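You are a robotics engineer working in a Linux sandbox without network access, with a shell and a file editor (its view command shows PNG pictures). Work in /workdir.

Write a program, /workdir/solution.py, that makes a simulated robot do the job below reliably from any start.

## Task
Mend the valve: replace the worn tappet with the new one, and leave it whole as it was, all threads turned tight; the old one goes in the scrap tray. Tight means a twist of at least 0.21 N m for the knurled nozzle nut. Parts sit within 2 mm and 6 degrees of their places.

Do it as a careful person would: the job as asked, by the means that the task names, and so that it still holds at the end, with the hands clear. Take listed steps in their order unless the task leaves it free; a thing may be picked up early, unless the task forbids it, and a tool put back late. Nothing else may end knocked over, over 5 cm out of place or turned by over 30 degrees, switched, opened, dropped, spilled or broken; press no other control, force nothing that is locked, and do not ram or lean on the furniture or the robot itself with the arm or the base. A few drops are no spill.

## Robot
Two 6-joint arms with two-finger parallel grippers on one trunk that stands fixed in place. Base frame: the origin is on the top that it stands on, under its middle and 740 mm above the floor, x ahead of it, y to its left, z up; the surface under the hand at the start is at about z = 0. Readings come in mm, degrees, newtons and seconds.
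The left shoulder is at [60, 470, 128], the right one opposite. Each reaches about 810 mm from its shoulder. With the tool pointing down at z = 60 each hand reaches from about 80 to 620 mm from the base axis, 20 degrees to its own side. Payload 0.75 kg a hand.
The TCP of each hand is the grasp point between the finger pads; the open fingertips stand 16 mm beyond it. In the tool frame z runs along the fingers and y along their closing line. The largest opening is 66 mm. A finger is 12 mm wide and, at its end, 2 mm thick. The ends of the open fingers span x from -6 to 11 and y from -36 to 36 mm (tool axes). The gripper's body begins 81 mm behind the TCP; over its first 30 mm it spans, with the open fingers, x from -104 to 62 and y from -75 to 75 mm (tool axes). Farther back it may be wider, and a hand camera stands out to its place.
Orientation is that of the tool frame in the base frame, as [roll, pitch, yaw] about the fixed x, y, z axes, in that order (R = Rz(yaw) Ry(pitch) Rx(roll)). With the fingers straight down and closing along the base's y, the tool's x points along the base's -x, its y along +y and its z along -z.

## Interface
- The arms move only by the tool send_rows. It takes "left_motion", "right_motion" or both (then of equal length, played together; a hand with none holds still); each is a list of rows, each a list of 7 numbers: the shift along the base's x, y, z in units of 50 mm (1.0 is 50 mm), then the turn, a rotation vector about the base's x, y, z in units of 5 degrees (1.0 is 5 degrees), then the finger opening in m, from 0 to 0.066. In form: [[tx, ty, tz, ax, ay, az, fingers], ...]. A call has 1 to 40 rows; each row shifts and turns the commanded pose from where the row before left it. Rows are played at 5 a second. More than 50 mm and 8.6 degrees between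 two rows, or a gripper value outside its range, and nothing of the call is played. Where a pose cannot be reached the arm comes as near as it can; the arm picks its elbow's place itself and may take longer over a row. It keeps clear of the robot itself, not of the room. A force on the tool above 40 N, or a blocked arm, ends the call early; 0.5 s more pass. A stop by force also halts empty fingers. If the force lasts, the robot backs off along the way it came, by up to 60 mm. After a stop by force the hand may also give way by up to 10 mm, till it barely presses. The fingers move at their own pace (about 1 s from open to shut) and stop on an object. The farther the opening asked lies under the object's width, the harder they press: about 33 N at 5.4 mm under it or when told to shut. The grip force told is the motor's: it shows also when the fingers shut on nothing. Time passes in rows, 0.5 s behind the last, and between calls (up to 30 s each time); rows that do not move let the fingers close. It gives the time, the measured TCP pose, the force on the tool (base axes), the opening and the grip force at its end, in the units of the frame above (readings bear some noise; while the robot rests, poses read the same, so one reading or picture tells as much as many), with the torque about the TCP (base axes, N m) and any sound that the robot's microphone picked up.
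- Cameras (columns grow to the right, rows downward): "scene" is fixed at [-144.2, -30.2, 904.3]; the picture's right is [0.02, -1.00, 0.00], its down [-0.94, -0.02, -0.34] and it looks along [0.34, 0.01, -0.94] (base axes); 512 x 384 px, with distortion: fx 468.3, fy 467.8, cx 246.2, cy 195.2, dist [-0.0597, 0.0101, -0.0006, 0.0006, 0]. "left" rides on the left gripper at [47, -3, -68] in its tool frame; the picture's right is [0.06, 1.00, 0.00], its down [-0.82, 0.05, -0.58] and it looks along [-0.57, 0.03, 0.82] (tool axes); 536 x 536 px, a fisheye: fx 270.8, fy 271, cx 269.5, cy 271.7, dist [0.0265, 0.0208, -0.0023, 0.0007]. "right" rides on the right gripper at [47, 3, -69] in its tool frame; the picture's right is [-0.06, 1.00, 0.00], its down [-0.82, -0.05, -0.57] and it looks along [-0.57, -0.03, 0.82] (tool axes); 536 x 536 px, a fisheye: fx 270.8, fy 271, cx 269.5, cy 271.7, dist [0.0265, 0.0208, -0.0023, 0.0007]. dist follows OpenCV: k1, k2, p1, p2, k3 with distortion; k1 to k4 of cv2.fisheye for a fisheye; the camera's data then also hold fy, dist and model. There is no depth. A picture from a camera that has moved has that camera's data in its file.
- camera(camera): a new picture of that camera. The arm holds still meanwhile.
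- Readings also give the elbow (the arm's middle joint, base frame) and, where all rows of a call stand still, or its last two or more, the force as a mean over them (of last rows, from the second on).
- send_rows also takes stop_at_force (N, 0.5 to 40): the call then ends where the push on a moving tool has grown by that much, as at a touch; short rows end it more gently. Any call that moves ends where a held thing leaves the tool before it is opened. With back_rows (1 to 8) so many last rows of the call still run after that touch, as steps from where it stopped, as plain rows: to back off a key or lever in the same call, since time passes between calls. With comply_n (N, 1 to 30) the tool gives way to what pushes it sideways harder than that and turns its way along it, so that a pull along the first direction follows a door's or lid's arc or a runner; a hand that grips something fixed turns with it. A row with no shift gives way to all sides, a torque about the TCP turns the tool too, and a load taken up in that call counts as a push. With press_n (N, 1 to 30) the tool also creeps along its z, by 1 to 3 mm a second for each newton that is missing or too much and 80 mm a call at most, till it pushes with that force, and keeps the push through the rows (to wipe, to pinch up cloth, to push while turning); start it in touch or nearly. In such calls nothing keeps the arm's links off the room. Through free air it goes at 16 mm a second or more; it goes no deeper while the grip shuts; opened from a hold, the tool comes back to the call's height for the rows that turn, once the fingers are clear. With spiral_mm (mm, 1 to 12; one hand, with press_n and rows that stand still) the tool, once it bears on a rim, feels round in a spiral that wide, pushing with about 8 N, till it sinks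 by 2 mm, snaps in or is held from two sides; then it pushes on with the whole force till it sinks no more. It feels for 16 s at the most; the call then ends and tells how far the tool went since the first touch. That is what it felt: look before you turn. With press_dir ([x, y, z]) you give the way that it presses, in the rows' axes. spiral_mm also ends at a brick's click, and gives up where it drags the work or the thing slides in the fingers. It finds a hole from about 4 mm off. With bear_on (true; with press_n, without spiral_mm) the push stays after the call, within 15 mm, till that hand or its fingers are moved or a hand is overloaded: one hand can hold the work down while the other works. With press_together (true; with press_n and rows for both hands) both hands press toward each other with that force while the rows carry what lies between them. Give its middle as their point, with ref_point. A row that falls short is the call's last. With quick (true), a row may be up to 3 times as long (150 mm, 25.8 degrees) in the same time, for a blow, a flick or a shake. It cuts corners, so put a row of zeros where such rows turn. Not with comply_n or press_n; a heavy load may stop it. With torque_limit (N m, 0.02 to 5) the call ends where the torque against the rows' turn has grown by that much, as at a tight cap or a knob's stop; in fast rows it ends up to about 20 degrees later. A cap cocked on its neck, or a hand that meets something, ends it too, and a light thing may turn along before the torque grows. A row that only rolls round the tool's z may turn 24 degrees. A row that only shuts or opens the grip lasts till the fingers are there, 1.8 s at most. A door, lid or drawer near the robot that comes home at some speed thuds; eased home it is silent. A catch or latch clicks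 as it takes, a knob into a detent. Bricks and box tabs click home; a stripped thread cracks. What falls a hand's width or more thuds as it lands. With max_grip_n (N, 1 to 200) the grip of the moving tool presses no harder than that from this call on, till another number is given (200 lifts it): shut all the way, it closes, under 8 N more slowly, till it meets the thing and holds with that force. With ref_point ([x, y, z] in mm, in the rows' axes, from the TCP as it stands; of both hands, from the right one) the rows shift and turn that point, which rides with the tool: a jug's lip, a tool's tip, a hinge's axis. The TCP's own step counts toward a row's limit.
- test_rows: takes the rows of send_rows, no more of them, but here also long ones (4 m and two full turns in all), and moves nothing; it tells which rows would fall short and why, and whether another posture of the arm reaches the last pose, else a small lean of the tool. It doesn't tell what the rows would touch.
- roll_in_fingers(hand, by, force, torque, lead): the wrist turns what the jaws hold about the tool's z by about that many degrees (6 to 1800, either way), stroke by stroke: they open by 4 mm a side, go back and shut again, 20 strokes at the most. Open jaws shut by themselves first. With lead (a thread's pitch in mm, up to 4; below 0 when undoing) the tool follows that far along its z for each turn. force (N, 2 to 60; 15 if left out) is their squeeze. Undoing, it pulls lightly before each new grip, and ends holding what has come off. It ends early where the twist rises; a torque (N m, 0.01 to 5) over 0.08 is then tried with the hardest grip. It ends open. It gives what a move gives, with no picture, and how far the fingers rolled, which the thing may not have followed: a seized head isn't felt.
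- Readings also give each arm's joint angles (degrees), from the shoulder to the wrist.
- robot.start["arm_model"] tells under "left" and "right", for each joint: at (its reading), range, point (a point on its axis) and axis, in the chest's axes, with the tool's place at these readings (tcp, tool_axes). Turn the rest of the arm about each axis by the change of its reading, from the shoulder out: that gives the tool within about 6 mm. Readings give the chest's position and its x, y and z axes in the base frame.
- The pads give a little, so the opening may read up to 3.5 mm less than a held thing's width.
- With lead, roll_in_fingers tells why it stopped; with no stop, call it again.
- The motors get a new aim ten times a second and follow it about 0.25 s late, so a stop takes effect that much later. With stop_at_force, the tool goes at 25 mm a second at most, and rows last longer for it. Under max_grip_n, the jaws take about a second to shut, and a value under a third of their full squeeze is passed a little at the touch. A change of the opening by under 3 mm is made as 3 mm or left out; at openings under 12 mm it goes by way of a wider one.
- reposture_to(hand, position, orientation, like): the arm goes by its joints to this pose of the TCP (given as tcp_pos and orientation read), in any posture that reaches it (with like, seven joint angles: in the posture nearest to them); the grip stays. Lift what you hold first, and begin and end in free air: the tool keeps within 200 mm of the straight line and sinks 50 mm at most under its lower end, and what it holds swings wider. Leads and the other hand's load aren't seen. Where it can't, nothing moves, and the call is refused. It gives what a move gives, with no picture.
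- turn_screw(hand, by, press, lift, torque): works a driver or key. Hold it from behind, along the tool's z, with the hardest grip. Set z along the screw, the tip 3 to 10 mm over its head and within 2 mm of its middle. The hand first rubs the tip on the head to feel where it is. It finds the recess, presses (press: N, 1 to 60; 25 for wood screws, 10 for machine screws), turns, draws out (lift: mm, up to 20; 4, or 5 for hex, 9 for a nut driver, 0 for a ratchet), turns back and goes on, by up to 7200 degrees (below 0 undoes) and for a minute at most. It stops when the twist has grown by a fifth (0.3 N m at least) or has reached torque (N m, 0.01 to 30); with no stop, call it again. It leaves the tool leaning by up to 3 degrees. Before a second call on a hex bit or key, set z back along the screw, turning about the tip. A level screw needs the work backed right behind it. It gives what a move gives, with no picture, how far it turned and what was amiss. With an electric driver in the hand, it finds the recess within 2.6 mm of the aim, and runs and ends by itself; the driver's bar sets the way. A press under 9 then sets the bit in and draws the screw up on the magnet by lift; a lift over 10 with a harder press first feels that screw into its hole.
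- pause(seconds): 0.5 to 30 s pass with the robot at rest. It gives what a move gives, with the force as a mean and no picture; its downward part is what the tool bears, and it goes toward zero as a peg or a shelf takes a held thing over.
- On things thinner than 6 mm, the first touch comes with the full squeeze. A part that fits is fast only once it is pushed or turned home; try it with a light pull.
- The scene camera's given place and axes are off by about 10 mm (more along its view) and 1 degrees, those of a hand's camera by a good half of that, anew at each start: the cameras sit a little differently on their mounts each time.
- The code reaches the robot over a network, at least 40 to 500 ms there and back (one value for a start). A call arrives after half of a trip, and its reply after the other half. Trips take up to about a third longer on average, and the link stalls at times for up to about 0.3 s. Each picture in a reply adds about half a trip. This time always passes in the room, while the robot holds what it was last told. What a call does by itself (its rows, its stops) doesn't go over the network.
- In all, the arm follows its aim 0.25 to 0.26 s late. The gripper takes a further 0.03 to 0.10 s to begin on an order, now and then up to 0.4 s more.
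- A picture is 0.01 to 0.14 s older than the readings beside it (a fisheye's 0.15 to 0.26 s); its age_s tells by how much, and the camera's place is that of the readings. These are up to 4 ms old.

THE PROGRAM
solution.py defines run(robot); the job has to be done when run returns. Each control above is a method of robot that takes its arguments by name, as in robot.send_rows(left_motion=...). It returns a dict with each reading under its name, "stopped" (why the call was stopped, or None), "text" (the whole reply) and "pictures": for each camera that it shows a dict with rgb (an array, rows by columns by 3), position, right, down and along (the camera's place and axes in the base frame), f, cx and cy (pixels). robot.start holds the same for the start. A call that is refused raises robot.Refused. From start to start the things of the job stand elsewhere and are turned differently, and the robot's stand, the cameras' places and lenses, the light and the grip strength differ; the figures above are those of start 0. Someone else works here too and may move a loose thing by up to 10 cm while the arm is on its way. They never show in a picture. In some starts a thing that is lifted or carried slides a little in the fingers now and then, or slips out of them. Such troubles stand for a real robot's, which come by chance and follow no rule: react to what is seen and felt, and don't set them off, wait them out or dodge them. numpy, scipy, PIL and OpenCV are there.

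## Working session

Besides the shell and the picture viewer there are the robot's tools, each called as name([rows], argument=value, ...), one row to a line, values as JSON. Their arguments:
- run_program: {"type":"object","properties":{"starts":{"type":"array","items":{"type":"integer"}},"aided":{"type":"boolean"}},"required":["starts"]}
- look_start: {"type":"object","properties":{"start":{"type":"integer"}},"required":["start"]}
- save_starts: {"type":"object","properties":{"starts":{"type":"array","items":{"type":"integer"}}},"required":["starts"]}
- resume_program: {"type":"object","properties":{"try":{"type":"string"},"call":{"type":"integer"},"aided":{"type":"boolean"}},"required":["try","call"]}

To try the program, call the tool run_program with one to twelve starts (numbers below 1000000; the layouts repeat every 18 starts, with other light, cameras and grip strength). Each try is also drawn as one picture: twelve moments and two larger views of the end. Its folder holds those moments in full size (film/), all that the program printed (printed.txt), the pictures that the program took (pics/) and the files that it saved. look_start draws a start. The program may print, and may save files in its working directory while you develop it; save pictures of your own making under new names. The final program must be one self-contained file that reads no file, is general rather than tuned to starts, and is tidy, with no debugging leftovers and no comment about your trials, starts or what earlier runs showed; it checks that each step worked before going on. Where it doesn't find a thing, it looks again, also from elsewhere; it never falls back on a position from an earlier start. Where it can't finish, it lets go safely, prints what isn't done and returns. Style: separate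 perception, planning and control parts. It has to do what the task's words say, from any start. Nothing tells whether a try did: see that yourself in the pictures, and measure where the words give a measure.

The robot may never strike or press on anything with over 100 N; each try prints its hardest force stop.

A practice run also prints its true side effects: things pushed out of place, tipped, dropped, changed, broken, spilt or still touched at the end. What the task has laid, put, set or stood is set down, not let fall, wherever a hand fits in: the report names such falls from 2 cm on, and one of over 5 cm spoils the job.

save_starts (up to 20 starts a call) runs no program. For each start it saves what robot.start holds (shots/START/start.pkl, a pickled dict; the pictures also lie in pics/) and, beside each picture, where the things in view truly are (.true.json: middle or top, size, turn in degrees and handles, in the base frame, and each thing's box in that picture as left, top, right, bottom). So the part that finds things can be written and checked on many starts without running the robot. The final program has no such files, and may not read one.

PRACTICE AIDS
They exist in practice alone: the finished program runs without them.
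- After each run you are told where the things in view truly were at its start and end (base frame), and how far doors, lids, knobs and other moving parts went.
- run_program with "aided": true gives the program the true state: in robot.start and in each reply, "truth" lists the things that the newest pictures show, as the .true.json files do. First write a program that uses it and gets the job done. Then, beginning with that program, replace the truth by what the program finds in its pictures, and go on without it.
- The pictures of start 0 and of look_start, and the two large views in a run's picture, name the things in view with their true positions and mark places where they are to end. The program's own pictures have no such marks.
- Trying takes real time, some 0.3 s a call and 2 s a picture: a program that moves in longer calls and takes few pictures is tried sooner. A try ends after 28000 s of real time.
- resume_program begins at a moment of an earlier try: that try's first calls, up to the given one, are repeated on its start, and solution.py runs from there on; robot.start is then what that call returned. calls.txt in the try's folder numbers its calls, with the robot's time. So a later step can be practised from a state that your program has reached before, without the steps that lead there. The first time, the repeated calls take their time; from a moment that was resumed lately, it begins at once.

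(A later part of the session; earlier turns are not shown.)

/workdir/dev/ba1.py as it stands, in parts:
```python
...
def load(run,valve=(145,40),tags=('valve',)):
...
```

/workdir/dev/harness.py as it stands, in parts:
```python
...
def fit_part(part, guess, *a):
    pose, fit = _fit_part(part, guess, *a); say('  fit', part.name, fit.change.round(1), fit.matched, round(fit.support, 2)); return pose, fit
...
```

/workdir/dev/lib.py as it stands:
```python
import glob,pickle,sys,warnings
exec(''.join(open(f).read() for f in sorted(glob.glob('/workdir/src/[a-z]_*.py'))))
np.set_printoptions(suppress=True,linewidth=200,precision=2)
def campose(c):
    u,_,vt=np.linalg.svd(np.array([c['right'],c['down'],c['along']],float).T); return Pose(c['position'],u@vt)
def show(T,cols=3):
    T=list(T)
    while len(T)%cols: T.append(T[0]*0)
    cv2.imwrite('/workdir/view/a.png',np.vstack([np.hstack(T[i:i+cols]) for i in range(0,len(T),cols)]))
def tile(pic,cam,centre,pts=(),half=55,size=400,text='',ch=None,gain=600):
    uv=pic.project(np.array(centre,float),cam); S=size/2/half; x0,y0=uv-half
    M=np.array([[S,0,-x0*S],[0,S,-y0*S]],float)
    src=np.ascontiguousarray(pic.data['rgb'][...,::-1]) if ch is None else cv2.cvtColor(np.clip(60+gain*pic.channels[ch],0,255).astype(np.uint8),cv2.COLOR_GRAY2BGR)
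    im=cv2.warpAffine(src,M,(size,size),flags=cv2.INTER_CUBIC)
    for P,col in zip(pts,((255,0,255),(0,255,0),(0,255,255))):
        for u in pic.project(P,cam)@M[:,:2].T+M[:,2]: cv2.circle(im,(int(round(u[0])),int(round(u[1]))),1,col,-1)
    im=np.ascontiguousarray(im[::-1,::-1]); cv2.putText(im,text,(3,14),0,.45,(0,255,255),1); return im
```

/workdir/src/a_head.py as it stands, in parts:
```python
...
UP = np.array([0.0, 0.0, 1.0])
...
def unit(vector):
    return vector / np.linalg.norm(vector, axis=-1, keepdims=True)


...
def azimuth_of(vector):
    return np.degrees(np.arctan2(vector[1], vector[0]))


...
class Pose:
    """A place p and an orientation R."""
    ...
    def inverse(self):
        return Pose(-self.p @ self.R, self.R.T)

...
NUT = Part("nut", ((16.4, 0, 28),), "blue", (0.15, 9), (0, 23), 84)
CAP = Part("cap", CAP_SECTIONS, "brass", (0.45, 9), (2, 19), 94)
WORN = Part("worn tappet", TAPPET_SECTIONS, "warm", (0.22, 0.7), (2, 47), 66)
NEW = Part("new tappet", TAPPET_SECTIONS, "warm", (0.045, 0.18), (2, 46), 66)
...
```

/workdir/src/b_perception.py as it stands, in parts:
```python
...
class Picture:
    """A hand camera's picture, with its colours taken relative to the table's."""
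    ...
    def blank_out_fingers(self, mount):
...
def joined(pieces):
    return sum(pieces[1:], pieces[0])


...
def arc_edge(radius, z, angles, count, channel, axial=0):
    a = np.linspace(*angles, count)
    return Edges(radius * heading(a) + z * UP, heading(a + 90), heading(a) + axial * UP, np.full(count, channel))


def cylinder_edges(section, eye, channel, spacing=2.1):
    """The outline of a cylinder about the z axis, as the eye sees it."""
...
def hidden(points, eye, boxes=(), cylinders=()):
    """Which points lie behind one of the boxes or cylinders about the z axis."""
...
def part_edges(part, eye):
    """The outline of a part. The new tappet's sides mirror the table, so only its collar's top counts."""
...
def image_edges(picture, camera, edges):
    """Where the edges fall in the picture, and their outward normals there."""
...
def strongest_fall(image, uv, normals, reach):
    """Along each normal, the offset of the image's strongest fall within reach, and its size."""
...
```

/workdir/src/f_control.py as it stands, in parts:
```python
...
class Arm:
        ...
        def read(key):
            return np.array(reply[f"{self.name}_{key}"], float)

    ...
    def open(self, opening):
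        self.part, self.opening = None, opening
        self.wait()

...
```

```bash
cd /workdir && cat runs/027_start0/printed.txt; grep -v "roll\|grasp" runs/027_start0/log.txt | tail -n +14 | cut -c1-230 | head -70
```

```text
Not done: no hand can get at the cap.
 18   31.0    move 1 [-1.2 -0.4 -0.   0.1  0.2 -0.1] l F[-0.4, -0.6, 2.5] T0.01 gap 42.8 lag[-0.5  1.1  0.2 -0.4  0.1] trim[0.03 0.2 ] tcp[146.2  40.4 150. ] tilt[ 0.2 -0.1] az80
 19   31.0    look #0 [-0.5   0.72  2.02 -0.11 -0.02  0.03] 155 0.87 l F[-0.4, -0.6, 2.5] T0.01 gap 42.8 lag[ 0.   1.1  0.3 -0.   0. ] trim[0.03 0.2 ] tcp[146.6  41.2 152.1] tilt[ 0.3 -0.2] az80
 20   36.9    move 1 [-1.5 -0.8  2.9 -0.4  0.1  0. ] l F[1.1, 0.0, 1.0] T0.04 gap 42.8 lag[-0.2  0.8  0.6 -0.3 -0.6] trim[-0.03  0.15] tcp[146.5  40.8 137.1] tilt[0.1 0.4] az-85
 21   36.9    look #1 [ 0.89 -0.27  0.06  0.17  0.11  0.2 ] 138 0.85 l F[1.1, 0.0, 1.0] T0.04 gap 42.8 lag[-0.   0.9  0.1 -0.3 -0.7] trim[-0.03  0.15] tcp[147.4  41.6 137.1] tilt[-0.   0.6] az-85
 22   38.5    move 1 [-0.2 -0.6  0.8 -0.4  0.1 -0.2] l F[1.0, -0.6, 2.2] T0.02 gap 42.8 lag[ 0.9  0.8  1.2  0.2 -2.6] trim[-0.08  0.18] tcp[145.2  40.6 111.2] tilt[0.1 0.4] az-85
 24   40.5    settle 1 [-0.3  0.4 -0.5 -0.3  0.1 -0.1] l F[0.2, -0.4, 2.6] T0.02 gap 42.8 lag[0.4 1.2 0.  0.1 0.7] trim[-0.03  0.18] tcp[145.3  39.6 107.5] tilt[0.1 0.3] az-85
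 31   51.8    settle 3 [ 0.   0.2  0.7 -0.4 -0.  -0.2] l F[-0.3, 3.3, 0.5] T-0.02 gap 42.8 lag[ 0.   1.  -0.3 -0.2  1. ] trim[0.01 0.18] tcp[145.   39.8 107. ] tilt[-0.   0.4] az-85
 39   64.2    settle 4 [-0.2  0.4  0.4 -0.3 -0.  -0.2] l F[0.0, 1.4, 2.0] T-0.01 gap 43.2 lag[ 0.1  0.9 -0.1 -0.1  1.6] trim[0.03 0.18] tcp[145.2  39.6 108. ] tilt[-0.   0.3] az-85
 44   73.5    settle 1 [-0.1  0.6  0.3 -0.3 -0.  -0.2] l F[0.1, -6.3, -1.5] T0.0 gap 43.2 lag[-0.1 -1.1  0.1 -0.  -0.4] trim[0.01 0.18] tcp[145.1  39.4 108.7] tilt[-0.   0.3] az-85
 48   81.9    settle 0 [-0.2 -0.  -0.5 -0.2  0.1 -0.4] l F[-0.3, -2.1, -2.1] T0.02 gap 42.5 lag[-0.1 -0.8 -0.3  0.4 -0.2] trim[0.01 0.18] tcp[145.2  40.  110.3] tilt[0.1 0.2] az-85
 53   91.3    settle 1 [-0.3  0.2 -0.1 -0.2 -0.  -0.2] l F[-0.4, 1.8, 0.3] T-0.01 gap 43.2 lag[ 0.2  1.  -0.1  0.  -0. ] trim[0.01 0.18] tcp[145.3  39.8 110.5] tilt[-0.   0.2] az-85
 59  101.8    settle 2 [ 0.2 -0.6  0.8 -0.5 -0.1 -0.4] l F[1.1, -3.6, -2.6] T0.01 gap 42.8 lag[ 0.  -1.4  0.1  0.4 -1. ] trim[0.01 0.18] tcp[144.8  40.6 110.3] tilt[-0.1  0.5] az-85
 64  111.2    settle 1 [-0.5  0.2 -0.1 -0.1  0.2 -0.2] l F[-0.2, 1.9, 1.9] T0.0 gap 42.8 lag[-0.1  1.  -0.1 -0.5  0.7] trim[0.01 0.18] tcp[145.5  39.8 111.9] tilt[0.2 0.1] az-85
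 70  121.5    settle 2 [ 0.5  0.1 -0.6 -0.1 -0.1 -0.2] l F[0.8, -6.1, -0.1] T0.01 gap 42.8 lag[ 0.1 -1.   0.  -0.6 -1.4] trim[0.02 0.18] tcp[144.5  39.9 113.1] tilt[-0.1  0.1] az-85
 78  134.0    settle 4 [ 0.   0.4  0.6  0.1 -0.   0.1] l F[-0.1, 1.8, 0.8] T-0.02 gap 42.8 lag[ 0.1  1.  -0.3 -0.2  1. ] trim[-0.    0.18] tcp[145.   39.6 112.6] tilt[-0.  -0.1] az-85
 81  140.2        step l F[1.7, -7.9, 0.3] T0.06 gap 32.0 lag[-0.3 -1.  -0.2  0.4  0.8] trim[-0.    0.18] tcp[143.7  39.5 115.9] tilt[ 0.2 -0.5] az79 | nut low[143.9  39.8  94.7] tilt 0.3 true-est[ 1.2  0.1 -0.7] truetilt 0 yaw 11
 82  141.2        step l F[1.9, -8.0, -0.3] T0.04 gap 32.0 lag[-0.1 -1.   0.1  0.3 -0.4] trim[-0.    0.18] tcp[143.8  39.6 120.3] tilt[ 0.3 -1. ] az79 | nut low[144.   39.8  99.2] tilt 0.8 true-est[ 1.1  0.1 -0.2] truetilt 1 yaw 1
 82  141.2    slide True 2 [-0.1 -0.1  0.3  1.   0.3  0.4] l F[1.9, -8.0, -0.3] T0.04 gap 32.0 lag[-0.1 -1.   0.1  0.3 -0.4] trim[-0.    0.18] tcp[143.8  39.6 120.3] tilt[ 0.3 -1. ] az79 | nut low[144.   39.8  99.2] tilt 0.8 true-
 82  141.2    draw_out left 80 128
 83  142.1          step l F[1.5, -6.9, -0.2] T0.02 gap 32.0 lag[-0.1 -1.1 -0.  -0.2 -0.1] trim[-0.    0.18] tcp[145.2  39.9 124.1] tilt[ 0.8 -1.4] az79 | nut low[145.6  39.9 103. ] tilt 1.4 true-est[0.6 0.9 0. ] truetilt 1 yaw 11
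 84  143.0          step l F[0.8, -3.1, -3.0] T0.04 gap 32.0 lag[-0.1 -1.4 -0.   0.7  0.1] trim[-0.    0.18] tcp[144.4  39.7 126. ] tilt[ 0.6 -1.7] az79 | nut low[144.8  39.5 104.8] tilt 1.6 true-est[1.4 0.1 0.2] truetilt 2 yaw 11
 85  144.0          step l F[1.3, -8.8, -0.5] T0.01 gap 32.0 lag[-0.1 -0.9 -0.   0.2  1.6] trim[-0.    0.18] tcp[144.3  39.9 131.2] tilt[ 0.7 -2.3] az79 | nut low[144.7  39.5 110.1] tilt 2.1 true-est[ 1.5  1.  -0.1] truetilt 2 yaw
 86  144.9          step l F[1.0, -6.2, -0.5] T0.01 gap 32.0 lag[-0.1 -1.  -0.1  0.5  0.1] trim[-0.    0.18] tcp[144.4  40.5 135.5] tilt[ 0.9 -2.7] az78 | nut low[144.8  40.  114.4] tilt 2.6 true-est[ 0.4  0.4 -0.3] truetilt 3 yaw
 87  145.9          step l F[0.8, -4.8, -2.4] T0.0 gap 32.0 lag[-0.1 -1.3 -0.   0.5  0.5] trim[-0.    0.18] tcp[144.6  40.2 138.4] tilt[ 1.  -3.2] az79 | nut low[145.1  39.5 117.3] tilt 3.1 true-est[ 1.2  0.7 -0.3] truetilt 3 yaw 
 88  146.8          step l F[0.9, -2.6, -2.7] T-0.03 gap 32.0 lag[ 0.1 -1.3  0.1  0.2 -1.5] trim[-0.    0.18] tcp[144.3  42.3 141.5] tilt[ 0.9 -3. ] az79 | nut low[144.8  41.7 120.4] tilt 2.9 true-est[ 0.5  0.6 -0.4] truetilt 3 ya
 89  147.7          step l F[0.2, -7.1, -0.5] T0.0 gap 32.0 lag[-0.1 -0.9 -0.3  0.2 -0.9] trim[-0.    0.18] tcp[144.4  41.6 146.1] tilt[ 1.1 -3.9] az79 | nut low[144.9  40.6 125. ] tilt 3.8 true-est[1.4 0.5 0.1] truetilt 4 yaw 111
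 90  148.7          step l F[1.1, -5.2, -0.6] T0.05 gap 32.0 lag[-0.  -1.1  0.   0.2 -0.8] trim[-0.    0.18] tcp[144.5  41.7 148.6] tilt[ 1.2 -4.2] az79 | nut low[145.   40.6 127.6] tilt 4.1 true-est[ 1.3  0.4 -0.5] truetilt 4 yaw
 90  148.7      slide True 8 [ 0.  -0.6  0.4  3.9  1.3  0.8] l F[1.1, -5.2, -0.6] T0.05 gap 32.0 lag[-0.  -1.1  0.   0.2 -0.8] trim[-0.    0.18] tcp[144.5  41.7 148.6] tilt[ 1.2 -4.2] az79 | nut low[145.   40.6 127.6] tilt 4.1 tru
 90  148.7  park left
 91  153.5    move 1 [-0.6 -0.8  0.4 -0.3  0.1 -0.3] l F[-0.2, -0.9, 2.2] T-0.02 gap 32.0 lag[-0.6  0.7  0.9  0.8 -1.8] trim[0.12 0.16] tcp[ 62.3 137.2  65.7] tilt[-0.2  0.3] az0 | nut low[ 62.7 137.3  44.6] tilt 0.3 true-est[-0.7
 92  153.5      fit nut [-1.3  0.1  0.6 -0.  -0.1 -0. ] 51 1.0
 92  153.5    look #2 [ 0.48 -1.04  0.14 -0.07 -0.01  0.29] 10 0.83 l F[-0.2, -0.9, 2.2] T-0.02 gap 32.0 lag[-0.3  0.7  0.7  0.7 -1.1] trim[0.12 0.16] tcp[ 62.6 137.3  65.2] tilt[-0.2  0.2] az0 | nut low[ 64.3 137.4  43.5] tilt 0.
 93  155.2    move 1 [ 0.  -0.6  1.  -0.2 -0.  -0.1] l F[0.6, -0.7, 2.7] T0.03 gap 32.0 lag[ 1.   0.8  0.9  0.5 -1. ] trim[0.09 0.14] tcp[ 60.4 137.   28.7] tilt[-0.4  0.2] az0 | nut low[ 62.  137.1   7. ] tilt 0.2 true-est[-2.  -
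 93  155.2    settle 0 [ 0.  -0.7 -1.  -0.2 -0.  -0.1] l F[0.6, -0.7, 2.7] T0.03 gap 32.0 lag[ 1.   0.8  0.9  0.5 -1. ] trim[0.09 0.14] tcp[ 60.4 137.   28.7] tilt[-0.4  0.2] az0 | nut low[ 62.  137.1   7. ] tilt 0.2 true-est[-2. 
 94  156.1        step l F[-0.4, 0.4, 1.1] T0.08 gap 32.0 lag[ 0.3  0.8  0.4  0.3 -1.5] trim[0.09 0.14] tcp[ 60.3 136.7  24.2] tilt[-0.4  0.5] az-0 | nut low[ 61.9 136.9   2.5] tilt 0.5 true-est[-1.9 -0.8  0.5] truetilt 0 yaw 32.0
 95  157.1        step l F[-0.3, 3.9, 9.5] T0.03 gap 32.0 lag[-0.   1.4  0.1  0.3 -1.3] trim[0.09 0.14] tcp[ 60.1 136.1  21.5] tilt[-0.4  0.5] az0 | nut low[ 61.8 136.3  -0.2] tilt 0.5 true-est[-1.8 -1.2  0.2] truetilt 0 yaw 32.0
 96  158.0        step l F[-0.1, 5.7, 8.8] T0.08 gap 32.0 lag[ 0.2  1.4  0.   0.1 -0.3] trim[0.09 0.14] tcp[ 60.3 136.1  21.5] tilt[-0.4  0.4] az-1 | nut low[ 62.  136.3  -0.2] tilt 0.5 true-est[-2.  -1.2  0.2] truetilt 0 yaw 32.0
 97  158.9        step l F[-0.8, 4.4, 5.0] T0.04 gap 32.0 lag[ 0.1  1.2  0.2  0.1 -0.8] trim[0.09 0.14] tcp[ 60.3 136.   21.5] tilt[-0.4  0.5] az-1 | nut low[ 62.  136.2  -0.2] tilt 0.6 true-est[-1.9 -1.1  0.2] truetilt 0 yaw 31.0
 97  158.9    slide False 4 [ 0.1  0.2 -2.8 -0.6  0.   0.8] l F[-0.8, 4.4, 5.0] T0.04 gap 32.0 lag[ 0.1  1.2  0.2  0.1 -0.8] trim[0.09 0.14] tcp[ 60.3 136.   21.5] tilt[-0.4  0.5] az-1 | nut low[ 62.  136.2  -0.2] tilt 0.6 true-es
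 99  161.6    move 1 [ 0.1 -0.2  0.7 -0.4 -0.  -0.2] l F[-0.1, -0.1, -5.1] T-0.04 gap 47.9 lag[ 0.1 -1.4 -0.6 -0.  -0.7] trim[0.02 0.2 ] tcp[ 60.3 135.9  65.1] tilt[-0.4  0.8] az-1
100  161.6    look #3 [-0.97  0.02 -0.21 -0.02  0.05 -0.24] 19 0.95 l F[-0.1, -0.1, -5.1] T-0.04 gap 47.9 lag[ 0.1 -1.1 -0.7  0.1 -0.6] trim[0.02 0.2 ] tcp[ 60.4 135.9  65.9] tilt[-0.4  0.7] az-1
100  161.6      fit nut [-0.  -0.2  0.1  0.  -0.1 -0. ] 84 0.92
100  161.6    spot nut True [ 61.9 136.    0. ] (array([ 60., 135.,  14.]), 0)
100  161.6  take_off left cap
102  166.4    move 1 [ 0.  -0.6  1.4  0.   0.  -0.2] l F[0.3, -0.3, 2.5] T0.02 gap 35.7 lag[ 1.   1.1 -0.3 -0.9  0.9] trim[0.05 0.28] tcp[147.   40.6 171.6] tilt[ 0. -0.] az0
103  166.4    look #4 [-0.22  0.06  1.11 -0.   -0.24  0.03] 107 0.89 l F[0.3, -0.3, 2.5] T0.02 gap 35.7 lag[ 0.7  1.1 -0.5 -0.6  1. ] trim[0.05 0.28] tcp[147.1  40.7 171.6] tilt[0.2 0. ] az0
104  167.9    move 1 [ 0.9 -0.6  2.5 -0.5  0.  -0.2] l F[0.5, -0.7, 2.8] T0.0 gap 35.7 lag[-0.3  0.8  0.8  1.5 -1.6] trim[-0.01  0.26] tcp[146.1  40.6 140.5] tilt[0.  0.5] az0
105  167.9    look #5 [-0.7  -0.14  0.87  0.   -0.19 -0.09] 112 0.97 l F[0.5, -0.7, 2.8] T0.0 gap 35.7 lag[-0.5  0.8  0.6  1.6 -1.3] trim[-0.01  0.26] tcp[145.7  40.6 140.7] tilt[0.1 0.5] az0
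105  167.9      fit cap [ 0.8  0.  -0.2 -0.  -0.1  0. ] 28 0.41
106  169.7    move 1 [ 0.7 -0.7  1.1 -0.5  0.  -0.3] l F[1.1, -0.9, 3.1] T-0.02 gap 35.7 lag[-1.6  0.8  1.2  1.4 -2.8] trim[-0.07  0.29] tcp[147.1  40.7 111.7] tilt[0.  0.5] az0
108  171.6    settle 2 [ 0.3  0.2 -0.2  0.2  0.3  0.1] l F[0.7, -6.1, -1.3] T0.03 gap 35.7 lag[-0.4 -1.1  0.  -0.4 -0.7] trim[-0.08  0.16] tcp[147.5  39.9 113. ] tilt[ 0.3 -0.2] az-0
109  173.1    draw_out left 0 118
110  174.1          step l F[2.0, -5.2, -2.0] T-0.01 gap 20.1 lag[ 0.  -1.   0.1  0.6  0.4] trim[-0.08  0.16] tcp[146.8  40.6 119.6] tilt[ 0.2 -0.9] az-1 | cap low[144.9  40.3  98.9] tilt 0.9 true-est[-1.   0.5  0.1] truetilt 0 ya
111  175.0          step l F[1.4, -4.4, -2.7] T0.02 gap 20.1 lag[ 0.1 -1.1  0.1  0.3 -0.7] trim[-0.08  0.16] tcp[146.8  41.  124. ] tilt[ 0.2 -1.3] az-1 | cap low[145.   40.6 103.4] tilt 1.3 true-est[-1.   0.1  0.6] truetilt 0 yaw
112  176.0          step l F[0.7, -6.2, -1.8] T-0.01 gap 20.1 lag[ 0.3 -1.1  0.2  0.2 -0.7] trim[-0.08  0.16] tcp[147.3  41.  128.7] tilt[ 0.4 -1.8] az0 | cap low[145.4  40.4 108.1] tilt 1.8 true-est[-1.4  0.2 -0.1] truetilt 1 yaw
113  176.9          step l F[0.1, -6.0, -2.2] T-0.01 gap 20.1 lag[-0.1 -1.1 -0.1  0.4 -0.4] trim[-0.08  0.16] tcp[146.   41.1 132.9] tilt[ 0.2 -2.4] az-0 | cap low[144.1  40.3 112.2] tilt 2.4 true-est[-1.1  0.1 -0.2] truetilt 2 ya
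114  177.9          step l F[1.6, -8.2, 0.0] T-0.03 gap 20.1 lag[ 0.  -0.7 -0.2 -0.1  1.4] trim[-0.08  0.16] tcp[147.7  40.7 138.9] tilt[ 0.8 -3.4] az-0 | cap low[146.   39.5 118.2] tilt 3.4 true-est[-0.9  0.6 -0.2] truetilt 3 yaw
114  177.9      slide True 5 [-1.   0.5 -0.2  3.4  0.5  0. ] l F[1.6, -8.2, 0.0] T-0.03 gap 20.1 lag[ 0.  -0.7 -0.2 -0.1  1.4] trim[-0.08  0.16] tcp[147.7  40.7 138.9] tilt[ 0.8 -3.4] az-0 | cap low[146.   39.5 118.2] tilt 3.4 tru
114  177.9  park left
115  182.6    move 1 [ 0.9 -2.6 15.7 -1.3 -0.6 -1.9] l F[5.0, -14.3, -1.6] T0.02 gap 20.1 lag[-0.6 -0.9  0.6  1.6 -1.9] trim[-0.21  0.29] tcp[225.8 -58.1  50. ] tilt[-0.6  1. ] az-88 | cap low[225.5 -55.8  29.3] tilt 1.4 true-est[
116  182.6      fit cap [-0.3  0.1  1.1 -0.  -3.3 -0. ] 29 0.74
116  182.6    look #6 [ 2.57  1.35  1.62 -0.21  0.32  0.19] 28 0.97 l F[5.0, -14.3, -1.6] T0.02 gap 20.1 lag[-0.5 -0.8 -0.3  1.8 -1.5] trim[-0.21  0.29] tcp[225.8 -57.1  49.6] tilt[-0.6  1.1] az-88 | cap low[225.7 -55.4  27.8] til
117  184.2    move 1 [ 0.3 -0.9  0.8 -0.1 -0.   0.1] l F[-4.0, 12.0, -0.8] T0.03 gap 20.1 lag[ 1.   1.1 -1.8 -0.9  1.8] trim[-0.17  0.18] tcp[226.3 -60.4  28.9] tilt[-0.   3.1] az-90 | cap low[226.4 -57.9   7.2] tilt 0.1 true-est[
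117  184.2    settle 0 [ 0.3 -1.  -1.2 -0.1 -0.   0.1] l F[-4.0, 12.0, -0.8] T0.03 gap 20.1 lag[ 1.   1.1 -1.8 -0.9  1.8] trim[-0.17  0.18] tcp[226.3 -60.4  28.9] tilt[-0.   3.1] az-90 | cap low[226.4 -57.9   7.2] tilt 0.1 true-es
118  185.2        step l F[-1.5, 6.6, 1.9] T0.04 gap 20.1 lag[ 0.4  1.  -1.  -0.6 -0.3] trim[-0.17  0.18] tcp[226.3 -61.2  24.4] tilt[-0.  3.] az-90 | cap low[226.4 -58.8   2.7] tilt 0.0 true-est[0.6 2.8 1.3] truetilt 3 yaw 179.0
119  186.1        step l F[-0.9, 1.9, 1.7] T0.03 gap 20.1 lag[ 0.3  1.   0.1 -0.2 -0.1] trim[-0.17  0.18] tcp[227.  -63.   21.9] tilt[0.1 2.7] az-90 | cap low[227.2 -60.7   0.2] tilt 0.3 true-est[0.8 2.6 0.8] truetilt 3 yaw 179.0
120  187.1        step l F[-2.3, 6.0, 2.7] T-0.03 gap 20.1 lag[ 0.1  1.3 -0.2 -0.3  1.2] trim[-0.17  0.18] tcp[226.5 -61.8  21.3] tilt[-0.1  3. ] az-90 | cap low[226.6 -59.4  -0.4] tilt 0.0 true-est[0.4 3.4 1.4] truetilt 3 yaw 179
121  188.0        step l F[0.3, -2.7, 6.1] T0.01 gap 20.1 lag[ 0.1  1.3 -0.4 -0.1  0.9] trim[-0.17  0.18] tcp[226.5 -61.7  21.3] tilt[-0.  3.] az-90 | cap low[226.6 -59.3  -0.4] tilt 0.0 true-est[1.4 3.3 1.4] truetilt 3 yaw 179.0
121  188.0    slide False 4 [ 0.1  0.4 -2.6 -0.  -0.   0.1] l F[0.3, -2.7, 6.1] T0.01 gap 20.1 lag[ 0.1  1.3 -0.4 -0.1  0.9] trim[-0.17  0.18] tcp[226.5 -61.7  21.3] tilt[-0.  3.] az-90 | cap low[226.6 -59.3  -0.4] tilt 0.0 true-e
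123  190.7    move 1 [ 0.4 -0.7  0.6 -0.3 -0.   0.2] l F[-0.2, -0.8, -4.8] T-0.03 gap 36.0 lag[-0.2 -1.1 -0.8  0.2 -0.5] trim[-0.2   0.21] tcp[226.1 -60.8  65.4] tilt[-0.1  3.4] az-90
```

View /workdir/runs/027_start0/film.png

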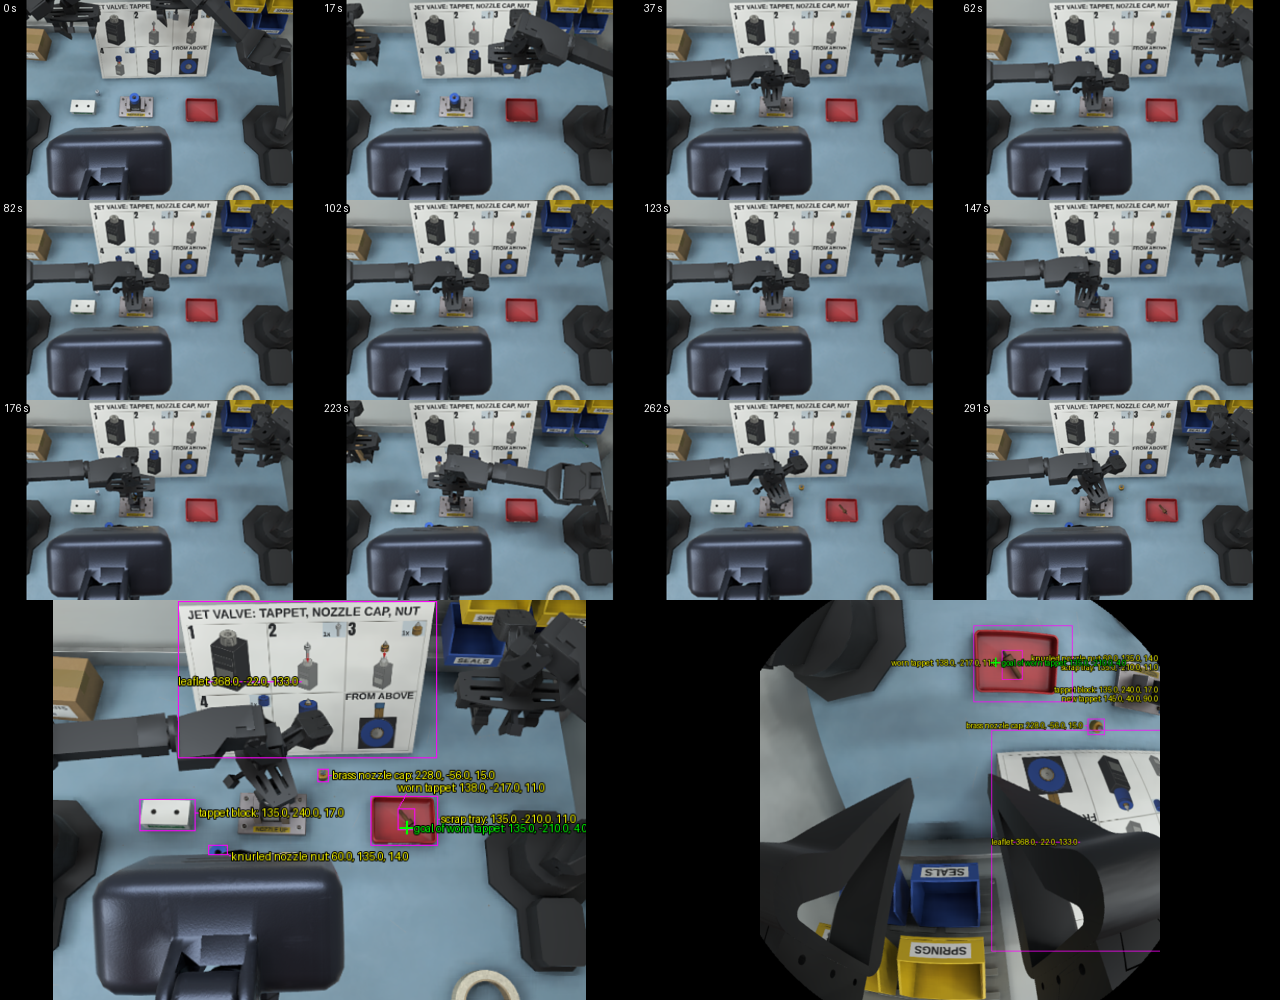

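```bash
cd /workdir && cat > dev/lg.sh <<'E'
# usage: lg.sh RUN from to [exclude-regex]  -- compact log view
awk -v a=$2 -v b=$3 '$1>=a && $1<=b' /workdir/runs/$1/log.txt | grep -v "${4:-NOTHING}" | sed -E 's/^ *([0-9]+) +[0-9.]+ +/\1 /; s/ lag\[[^]]*\]//; s/ trim\[[^]]*\]//; s/ gap [0-9.]+//; s/ yaw [-0-9.]+//; s/\[ +/[/g; s/ +\]/]/g; s/  +/ /g; s/\. /.0 /g; s/, / /g' | cut -c1-${W:-200}
E
sh dev/lg.sh 027_start0 124 300 "step"
```

```text
124 look #7 [2.25 1.61 2.73 0.12 -0.3 0.24] 33 0.97 l F[-0.2 -0.8 -4.8] T-0.03 tcp[226.4 -60.0 65.6] tilt[-0.1 3.5] az-90
124 fit cap [0.6 1.2 -0.5 -0.1 -0.0 -0.] 35 0.49
124 spot cap True [227.3 -58.1 0.] (array([228. -56. 15.]) 0)
124 take_off right worn tappet
125 rest left
126 move 1 [-1.3 0.0 -0.5 0.1 0.1 -0.3] l F[1.1 -1.0 -0.9] T-0.03 tcp[208.7 301.1 260.5] tilt[0.1 -0.1] az0
127 move 1 [1.4 -0.2 -2.5 -0.2 -0.1 -0.2] r F[0.9 12.0 3.2] T-0.01 tcp[145.6 40.2 175.5] tilt[-0.1 0.2] az0
128 look #8 [-5.21 0.43 1.64 -0.02 0.02 -0.08] 105 0.89 r F[0.9 12.0 3.2] T-0.01 tcp[140.2 40.4 176.] tilt[-0.2 0.1] az0
129 move 1 [0.0 0.5 1.0 0.2 0.1 -0.1] r F[-0.4 1.3 2.0] T-0.03 tcp[147.0 39.5 142.] tilt[0.1 -0.2] az0
130 look #9 [-0.73 0.19 0.7 0.02 -0.3 -0.09] 107 0.93 r F[-0.4 1.3 2.0] T-0.03 tcp[146.6 39.7 141.5] tilt[0.0 -0.3] az0
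130 fit worn tappet [0.0 0.6 0.0 -0.1 -0.0 -0.] 31 0.6
131 move 1 [-0.1 0.7 0.5 0.2 0.1 -0.1] r F[-1.4 1.4 1.7] T0.01 tcp[147.1 39.9 112.5] tilt[0.1 -0.2] az0
133 settle 2 [-0.5 -0.4 -0.1 -0.2 0.3 0.3] r F[1.2 6.1 -1.3] T0.04 tcp[147.5 41.0 113.1] tilt[0.3 0.2] az-0
134 grasp True r F[2.0 10.0 -0.2] T0.01 tcp[147.5 40.5 114.7] tilt[0.3 0.2] az-0 | worn tappet low[145.0 40.7 66.] tilt 0.2 true-est[-0.0 -0.6 -0.] truetilt 0 [2.8 -0.0 48.7]
134 draw_out right 0 99
144 slide True 10 [0.0 -0.0 0.7 -2.7 0.4 1.3] r F[0.3 1.4 -1.4] T-0.05 tcp[147.1 37.6 147.] tilt[0.8 2.7] az-1 | worn tappet low[145.0 40.0 98.3] tilt 2.8 true-est[0.2 0.1 0.7] truetilt 3
144 scrap right
145 move 1 [0.7 0.2 -0.8 -0.2 0.3 -0.2] r F[2.6 6.8 2.8] T0.02 tcp[173.8 -211.0 231.8] tilt[0.3 0.2] az0 | worn tappet low[171.2 -210.8 183.2] tilt 0.2 true-est[1.7 0.9 1.8] truetilt 0
146 fit worn tappet [-2.3 -0.1 -0.0 -0.0 -1.0 -0.] 17 0.53
146 look #10 [1.61 -3.35 -2.05 0.6 0.24 -0.06] 87 0.81 r F[2.6 6.8 2.8] T0.02 tcp[174.3 -211.7 231.4] tilt[0.2 0.2] az0 | worn tappet low[174.6 -211.6 182.8] tilt 0.9 true-est[-1.2 1.6 2.2] truetilt 0
147 !! EXTRA {'every row is in reach': ''}
147 reaches True
148 move 1 [-0.6 0.5 -0.3 -0.1 -0.2 0.] r F[0.4 0.5 2.2] T0.01 tcp[122.6 -219.3 163.2] tilt[-0.2 0.1] az30 | worn tappet low[122.6 -219.2 114.6] tilt 0.6 true-est[-1.4 -0.6 2.4] truetilt 1
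149 move 1 [0.4 -1.1 -0.2 -0.5 -0.4 0.1] r F[-0.7 0.8 2.7] T-0.12 tcp[121.6 -217.7 53.1] tilt[32.5 19.2] az30 | worn tappet low[149.4 -201.4 16.7] tilt 41.9 true-est[-1.5 0.5 -0.5] truetilt 42
153 slide True 4 [1.9 -1.1 -0.2 -0.2 0.4 1.2] r F[1.4 -2.0 2.3] T0.12 tcp[119.6 -217.2 39.8] tilt[33.5 18.3] az29 | worn tappet low[148.1 -201.7 3.7] tilt 42.4 true-est[-0.9 1.5 0.6] truetilt 50
154 !! MOVED worn tappet [133.0 -208.0 22.0] 50 -> [142.0 -221.0 11.0] 83
155 move 1 [1.3 0.7 0.5 0.4 -0.2 -0.6] r F[-1.2 -4.4 -2.3] T0.02 tcp[120.8 -219.5 162.5] tilt[-0.2 -0.4] az31
156 look #11 [1.09 -2.47 -0.35 -0.33 -0.08 -0.1] 6 1.0 r F[-1.2 -4.4 -2.3] T0.02 tcp[120.0 -218.7 163.2] tilt[-0.4 -0.6] az31
156 fetch new tappet
156 pick left new tappet
158 !! EXTRA {'every row is in reach': ''}
158 reaches True
158 rest right
159 move 1 [-0.1 1.1 2.7 0.5 -0.1 0.2] r F[1.8 0.5 -0.6] T0.04 tcp[206.3 -300.0 257.3] tilt[-0.1 -0.5] az-0
160 move 1 [0.9 0.6 -0.7 0.2 -0.0 -0.1] l F[0.5 -0.8 2.6] T-0.03 tcp[193.2 186.9 166.7] tilt[-0.0 -0.2] az-30
161 look #12 [-1.2 2.71 2.05 -0.18 0.09 0.18] 91 0.87 l F[0.5 -0.8 2.6] T-0.03 tcp[192.1 188.8 167.5] tilt[-0.1 -0.1] az-30
161 fit new tappet [0.2 2.5 0.0 -0.0 -0.0 -0.] 36 1.0
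161 spot new tappet True [192.6 191.0 0.] (array([193. 190. 24.]) 0)
162 move 1 [-1.1 0.0 -0.5 0.0 0.3 -0.] l F[0.5 -0.2 2.6] T0.0 tcp[195.4 190.0 81.5] tilt[0.3 -0.] az-30
162 settle 0 [-1.1 0.0 -0.5 0.0 0.3 -0.] l F[0.5 -0.2 2.6] T0.0 tcp[195.4 190.0 81.5] tilt[0.3 -0.] az-30
163 look #13 [-0.25 0.18 1.59 0.19 -0.17 -0.27] 42 0.79 l F[0.5 -0.2 2.6] T0.0 tcp[195.6 190.4 81.] tilt[0.3 0.] az-30
163 fit new tappet [0.5 -0.1 0.1 -0.0 -0.0 -0.] 31 0.86
163 spot new tappet True [193.1 190.9 0.] (array([193. 190. 24.]) 0)
164 move 1 [0.9 0.9 -0.0 0.2 0.0 0.2] l F[0.4 0.3 2.4] T-0.02 tcp[193.9 189.0 46.] tilt[0.0 -0.2] az-30
165 settle 1 [0.3 -0.1 0.8 -0.0 0.0 0.1] l F[-0.1 0.5 0.1] T0.04 tcp[194.5 190.0 45.2] tilt[0.0 0.] az-30
166 grasp True l F[-1.6 1.4 0.8] T0.02 tcp[195.0 190.4 45.2] tilt[0.1 0.2] az-30 | new tappet low[193.5 191.5 0.] tilt 0.2 true-est[-0.4 -0.4 -0.] truetilt 0 [1.9 -0.0 45.2]
167 move 1 [-0.5 0.2 -0.0 -0.1 0.1 -0.] l F[0.9 -1.1 -4.0] T-0.01 tcp[195.5 190.3 70.2] tilt[0.2 0.3] az-30 | new tappet low[194.1 191.5 25.] tilt 0.4 true-est[0.0 -0.3 -0.] truetilt 0
168 fit new tappet [-0.8 0.2 -0.0 -0.0 0.1 0.] 14 0.88
168 look #14 [-1.83 -0.36 1.85 0.66 -0.5 0.15] 32 0.8 l F[0.9 -1.1 -4.0] T-0.01 tcp[195.5 191.0 70.3] tilt[0.2 0.4] az-30 | new tappet low[194.7 192.0 25.1] tilt 0.5 true-est[-0.7 -0.8 -0.1] truetilt 
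168 put_on left -60 94.0 94.0 66 7
169 move 1 [-0.8 0.4 0.2 -0.2 0.2 -0.4] l F[-0.3 -0.7 2.3] T0.02 tcp[146.2 38.6 153.] tilt[0.3 0.1] az-60 | new tappet low[145.9 39.8 107.8] tilt 0.3 true-est[-0.9 1.3 0.2] truetilt 0
170 fit new tappet [-0.1 0.0 0.3 -0.0 0.2 0.] 12 0.75
170 look #15 [-0.39 0.1 0.71 -0.08 -0.05 -0.01] 95 0.89 l F[-0.3 -0.7 2.3] T0.02 tcp[146.1 39.2 152.4] tilt[0.2 0.1] az-60 | new tappet low[145.9 40.5 107.] tilt 0.4 true-est[-0.9 0.7 1.] truetilt 0
176 settle 6 [-0.7 -0.3 0.3 -1.3 -0.2 -0.3] l F[-0.6 -1.5 -0.6] T-0.03 tcp[146.1 38.4 143.2] tilt[-0.0 0.9] az-60 | new tappet low[145.7 40.3 97.7] tilt 1.3 true-est[-0.8 1.3 0.3] truetilt 1
176 slide True 0 [-0.7 -0.3 0.3 -1.3 -0.2 -0.3] l F[-0.6 -1.5 -0.6] T-0.03 tcp[146.1 38.4 143.2] tilt[-0.0 0.9] az-60 | new tappet low[145.7 40.3 97.7] tilt 1.3 true-est[-0.8 1.3 0.3] truetilt 1
177 fit new tappet [-0.1 -0.0 0.2 -0.0 0.2 0.] 15 0.94
177 look #16 [-0.35 0.26 0.19 -0.06 -0.14 0.05] 95 0.91 l F[-0.6 -1.5 -0.6] T-0.03 tcp[145.9 39.1 143.2] tilt[0.0 1.] az-60 | new tappet low[145.5 41.1 97.6] tilt 1.5 true-est[-0.6 0.5 0.5] truetilt 1
183 settle 6 [-0.3 -0.3 0.6 -1.3 -0.2 -1.3] l F[1.8 -6.1 0.6] T0.01 tcp[145.8 38.5 143.1] tilt[0.0 0.8] az-59 | new tappet low[145.3 40.3 97.4] tilt 1.3 true-est[-0.4 1.3 1.6] truetilt 1
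194 slide False 11 [-0.2 0.4 -2.1 0.3 0.0 -0.6] l F[0.7 0.8 7.9] T-0.07 tcp[145.5 39.0 111.3] tilt[0.3 -0.8] az-59 | new tappet low[145.2 39.6 65.6] tilt 0.3 true-est[-0.2 0.3 1.4] truetilt 2
194 let_go left
196 move 1 [2.1 -0.9 1.2 -0.3 -0.3 0.4] l F[0.5 -1.3 -3.6] T0.02 tcp[149.4 43.3 145.2] tilt[0.2 0.2] az-59
197 look #17 [-0.43 0.31 0.06 -0.08 -0.05 -0.01] 99 0.89 l F[0.5 -1.3 -3.6] T0.02 tcp[149.6 43.9 145.3] tilt[0.2 0.3] az-59
197 fetch cap
197 pick right cap
199 reaches False
200 reaches False
201 reaches False
202 reaches False
203 reaches False
204 reaches False
205 reaches False
206 reaches False
207 reaches False
208 reaches False
209 reaches False
209 raises Failure('no hand can get at the cap')
209 raises Failure('no hand can get at the cap')
209 END {'new tappet': ([145.0 40.0 90.0] 0) 'cap': ([228.0 -56.0 15.0] 0) 'nut': ([60.0 135.0 14.0] 0) 'worn tappet': ([138.0 -217.0 11.0] 83)}
```

```bash
cd /workdir && cat >> dev/lib.py <<'E'
PARTS={p.name:p for p in (NUT,CAP,WORN,NEW)}
def load_looks(run):
    out=[]
    for d in pickle.load(open(f'/workdir/runs/{run}/looks.pkl','rb')):
        d=dict(d); d['pic']=Picture(d['data'],d['gap'],d['table'])
        for k in ('tool','mount','fixture','held'): d[k]=d[k] and Pose(**d[k])
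        d['pic'].blank_out_fingers(d['mount']); d['pic'].camera=d['tool']@d['mount']; out.append(d)
    return out
def true_place(d,name):
    t=d['truth'][name]; return d['fixture']@(np.array(t['centre'])-d['V'])
E
cat > dev/t21.py <<'E'
exec(open('/workdir/dev/lib.py').read())
L=load_looks('027_start0'); T=[]
for i,pose in ((5,None),(6,'h'),(7,'t')):
    d=L[i]; pic=d['pic']; cam=pic.camera
    P=Pose(d['fixture'].p+94*UP) if pose is None else d['tool']@Pose([2.3,0,19.5],np.diag([-1,1,-1.])) if pose=='h' else Pose(true_place(d,'cap')*[1,1,0]+[-.5,-1,0])
    E=part_edges(CAP,(P.inverse()@cam).p)
    T.append(tile(pic,cam,P@(14*UP),[P@E.points],half=50,text=str(i)))
    T.append(tile(pic,cam,P@(14*UP),[],half=50,ch='brass',gain=200))
show(T[::2]+T[1::2])
E
python3 dev/t21.py
```

```text
(no output)
```

View /workdir/view/a.png

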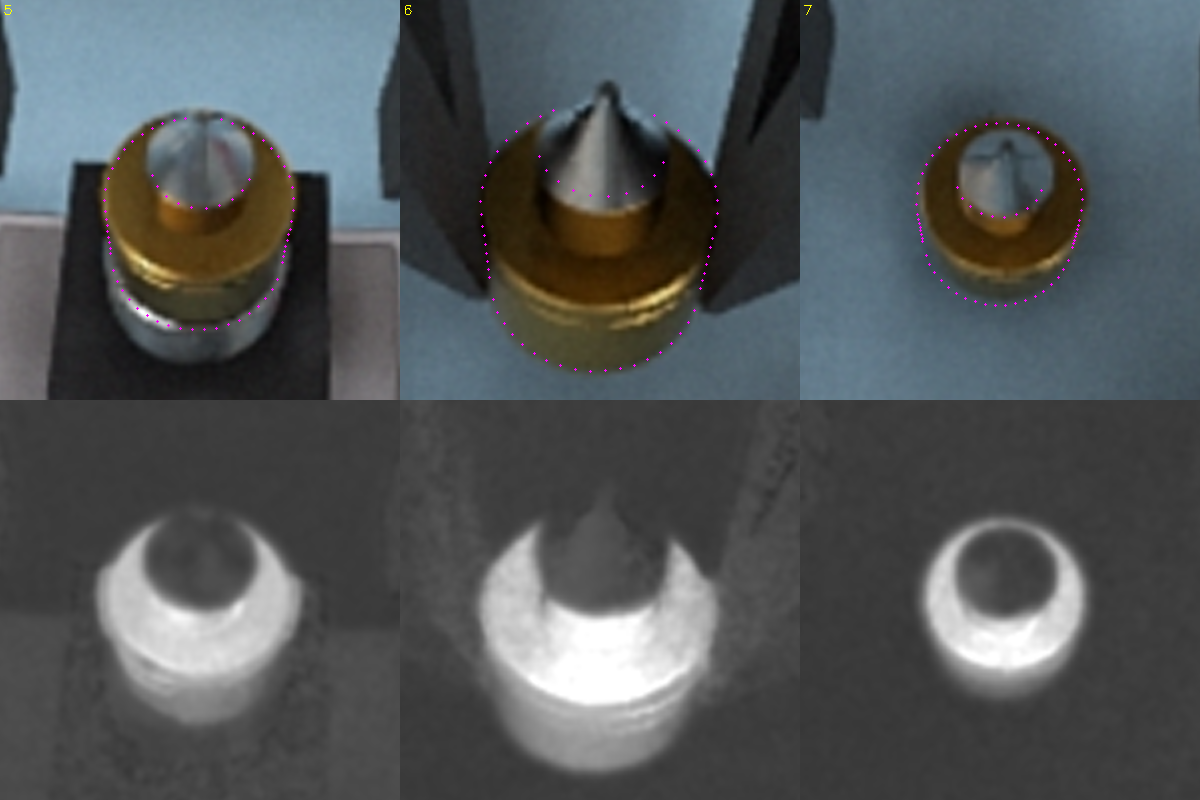

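```bash
cd /workdir && cat > dev/t22.py <<'E'
exec(open('/workdir/dev/lib.py').read())
L=load_looks('027_start0'); T=[]
def model(eye,zb,rb,rr,parts='obr'):
    E=cylinder_edges(CAP.widest,eye,'brass',1.3); E=E[~hidden(eye+2*(E.points+.8*unit(E.outward)-eye),eye,(),CAP.sections)]
    B=arc_edge(rb,zb,azimuth_of(eye)+np.array([-70,70]),10,'brass'); B.outward[:]=UP-.5*B.outward
    Rm=arc_edge(rr,14,azimuth_of(eye)+np.array([-65,65]),16,'brass')
    return joined([dict(o=E,b=B,r=Rm)[k] for k in parts])
for i,pose in ((5,None),(6,'h'),(7,'t')):
    d=L[i]; pic=d['pic']; cam=pic.camera
    P=Pose(d['fixture'].p+94*UP) if pose is None else d['tool']@Pose([2.3,0,19.5],np.diag([-1,1,-1.])) if pose=='h' else Pose(true_place(d,'cap')*[1,1,0]+[-.5,-1,0])
    def pe(part,eye): return model(eye,22,5.25,10.4,'or')
    part_edges=pe
    Q,f=fit_part(CAP,P,[pic],[cam],(3,3,.7,.1,.1,.1)); c=Q.inverse()@cam; print(i,f.change,f.matched,f.support)
    for k in 'orb':
        E=model(c.p,22,5.25,10.4,k); uv,n=image_edges(pic,c,E); o,fall=strongest_fall(pic.channels['brass'],uv,n,3); print('  ',k,np.round(o,1)[::2],np.round(fall,2)[::2])
    T.append(tile(pic,cam,Q@(14*UP),[Q@model(c.p,22,5.25,10.4).points],half=50,text=str(i)))
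show(T)
E
python3 dev/t22.py
```

```text
5 [ 1.06 -0.48  0.07  0.    0.   -0.  ] 42 0.56
   o [-0.6 -1.3 -0.1  0.1  0.7  0.5  0.1 -0.9 -2.3 -4.   0.5  0.2 -2.3 -2.2 -1.3 -0.   1.4  0.8  0.1 -0.3  0.   3.   3.2 -2.4 -0.1  0.7  0.4  2.   3.   0.8] [0.27 0.22 0.13 0.15 0.16 0.15 0.13 0.1  0.09 0.   0.32 0.26 0.39 0.39 0.24 0.07 0.04 0.06 0.27 0.38 0.39 0.3  0.32 0.24 0.26 0.29 0.27 0.24 0.3  0.19]
   r [ 3.7  0.3 -0.6 -0.7 -0.9 -1.1  1.1  0.2] [0.   0.19 0.32 0.21 0.17 0.14 0.21 0.26]
   b [-3.2 -2.9 -2.2 -2.  -0.6] [0.33 0.36 0.42 0.39 0.34]
6 [ 0.14 -0.15 -0.11  0.01  0.   -0.  ] 27 0.75
   o [-0.5 -0.2  0.2  0.3  0.4  0.3  0.3  0.2 -0.8 -3.8  0.2 -0.7 -2.6 -2.4  0.2 -0.4 -1.8 -2.2 -1.6 -0.9 -0.1 -3.   0.9  0.3 -2.8 -3.  -0.7 -0.2] [0.11 0.14 0.17 0.22 0.23 0.23 0.22 0.18 0.12 0.   0.23 0.21 0.44 0.35 0.01 0.02 0.26 0.39 0.34 0.28 0.31 0.   0.22 0.3  0.15 0.2  0.3  0.35]
   r [ 0.2 -0.3 -0.6 -0.6 -0.5 -0.5 -0.4  0.1] [0.34 0.24 0.36 0.4  0.38 0.41 0.38 0.19]
   b [-0.6 -3.  -3.6 -4.  -3.2] [0.29 0.19 0.   0.   0.26]
7 [-0.43 -1.36 -0.79  0.   -0.    0.  ] 54 0.7012987012987013
   o [-2.7 -3.5 -3.5 -1.5 -0.   0.1  0.  -2.6 -0.6 -2.5 -0.4 -0.6 -0.7 -0.8 -0.5 -0.3 -0.1 -0.3 -0.5 -1.1 -1.4 -1.4 -1.2 -0.9 -0.8 -0.3 -0.1 -1.8 -1.3 -1.1 -0.9] [0.33 0.   0.   0.   0.13 0.14 0.13 0.   0.24 0.   0.4  0.39 0.39 0.38 0.31 0.21 0.21 0.25 0.29 0.36 0.41 0.4  0.39 0.41 0.37 0.38 0.39 0.37 0.4  0.38 0.39]
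   r [-0.7 -0.  -0.4 -0.5 -0.2 -0.2 -0.   0.3] [0.39 0.35 0.38 0.39 0.27 0.37 0.41 0.36]
   b [-1.7 -1.7 -2.  -2.1 -2.8] [0.35 0.24 0.41 0.38 0.41]
```

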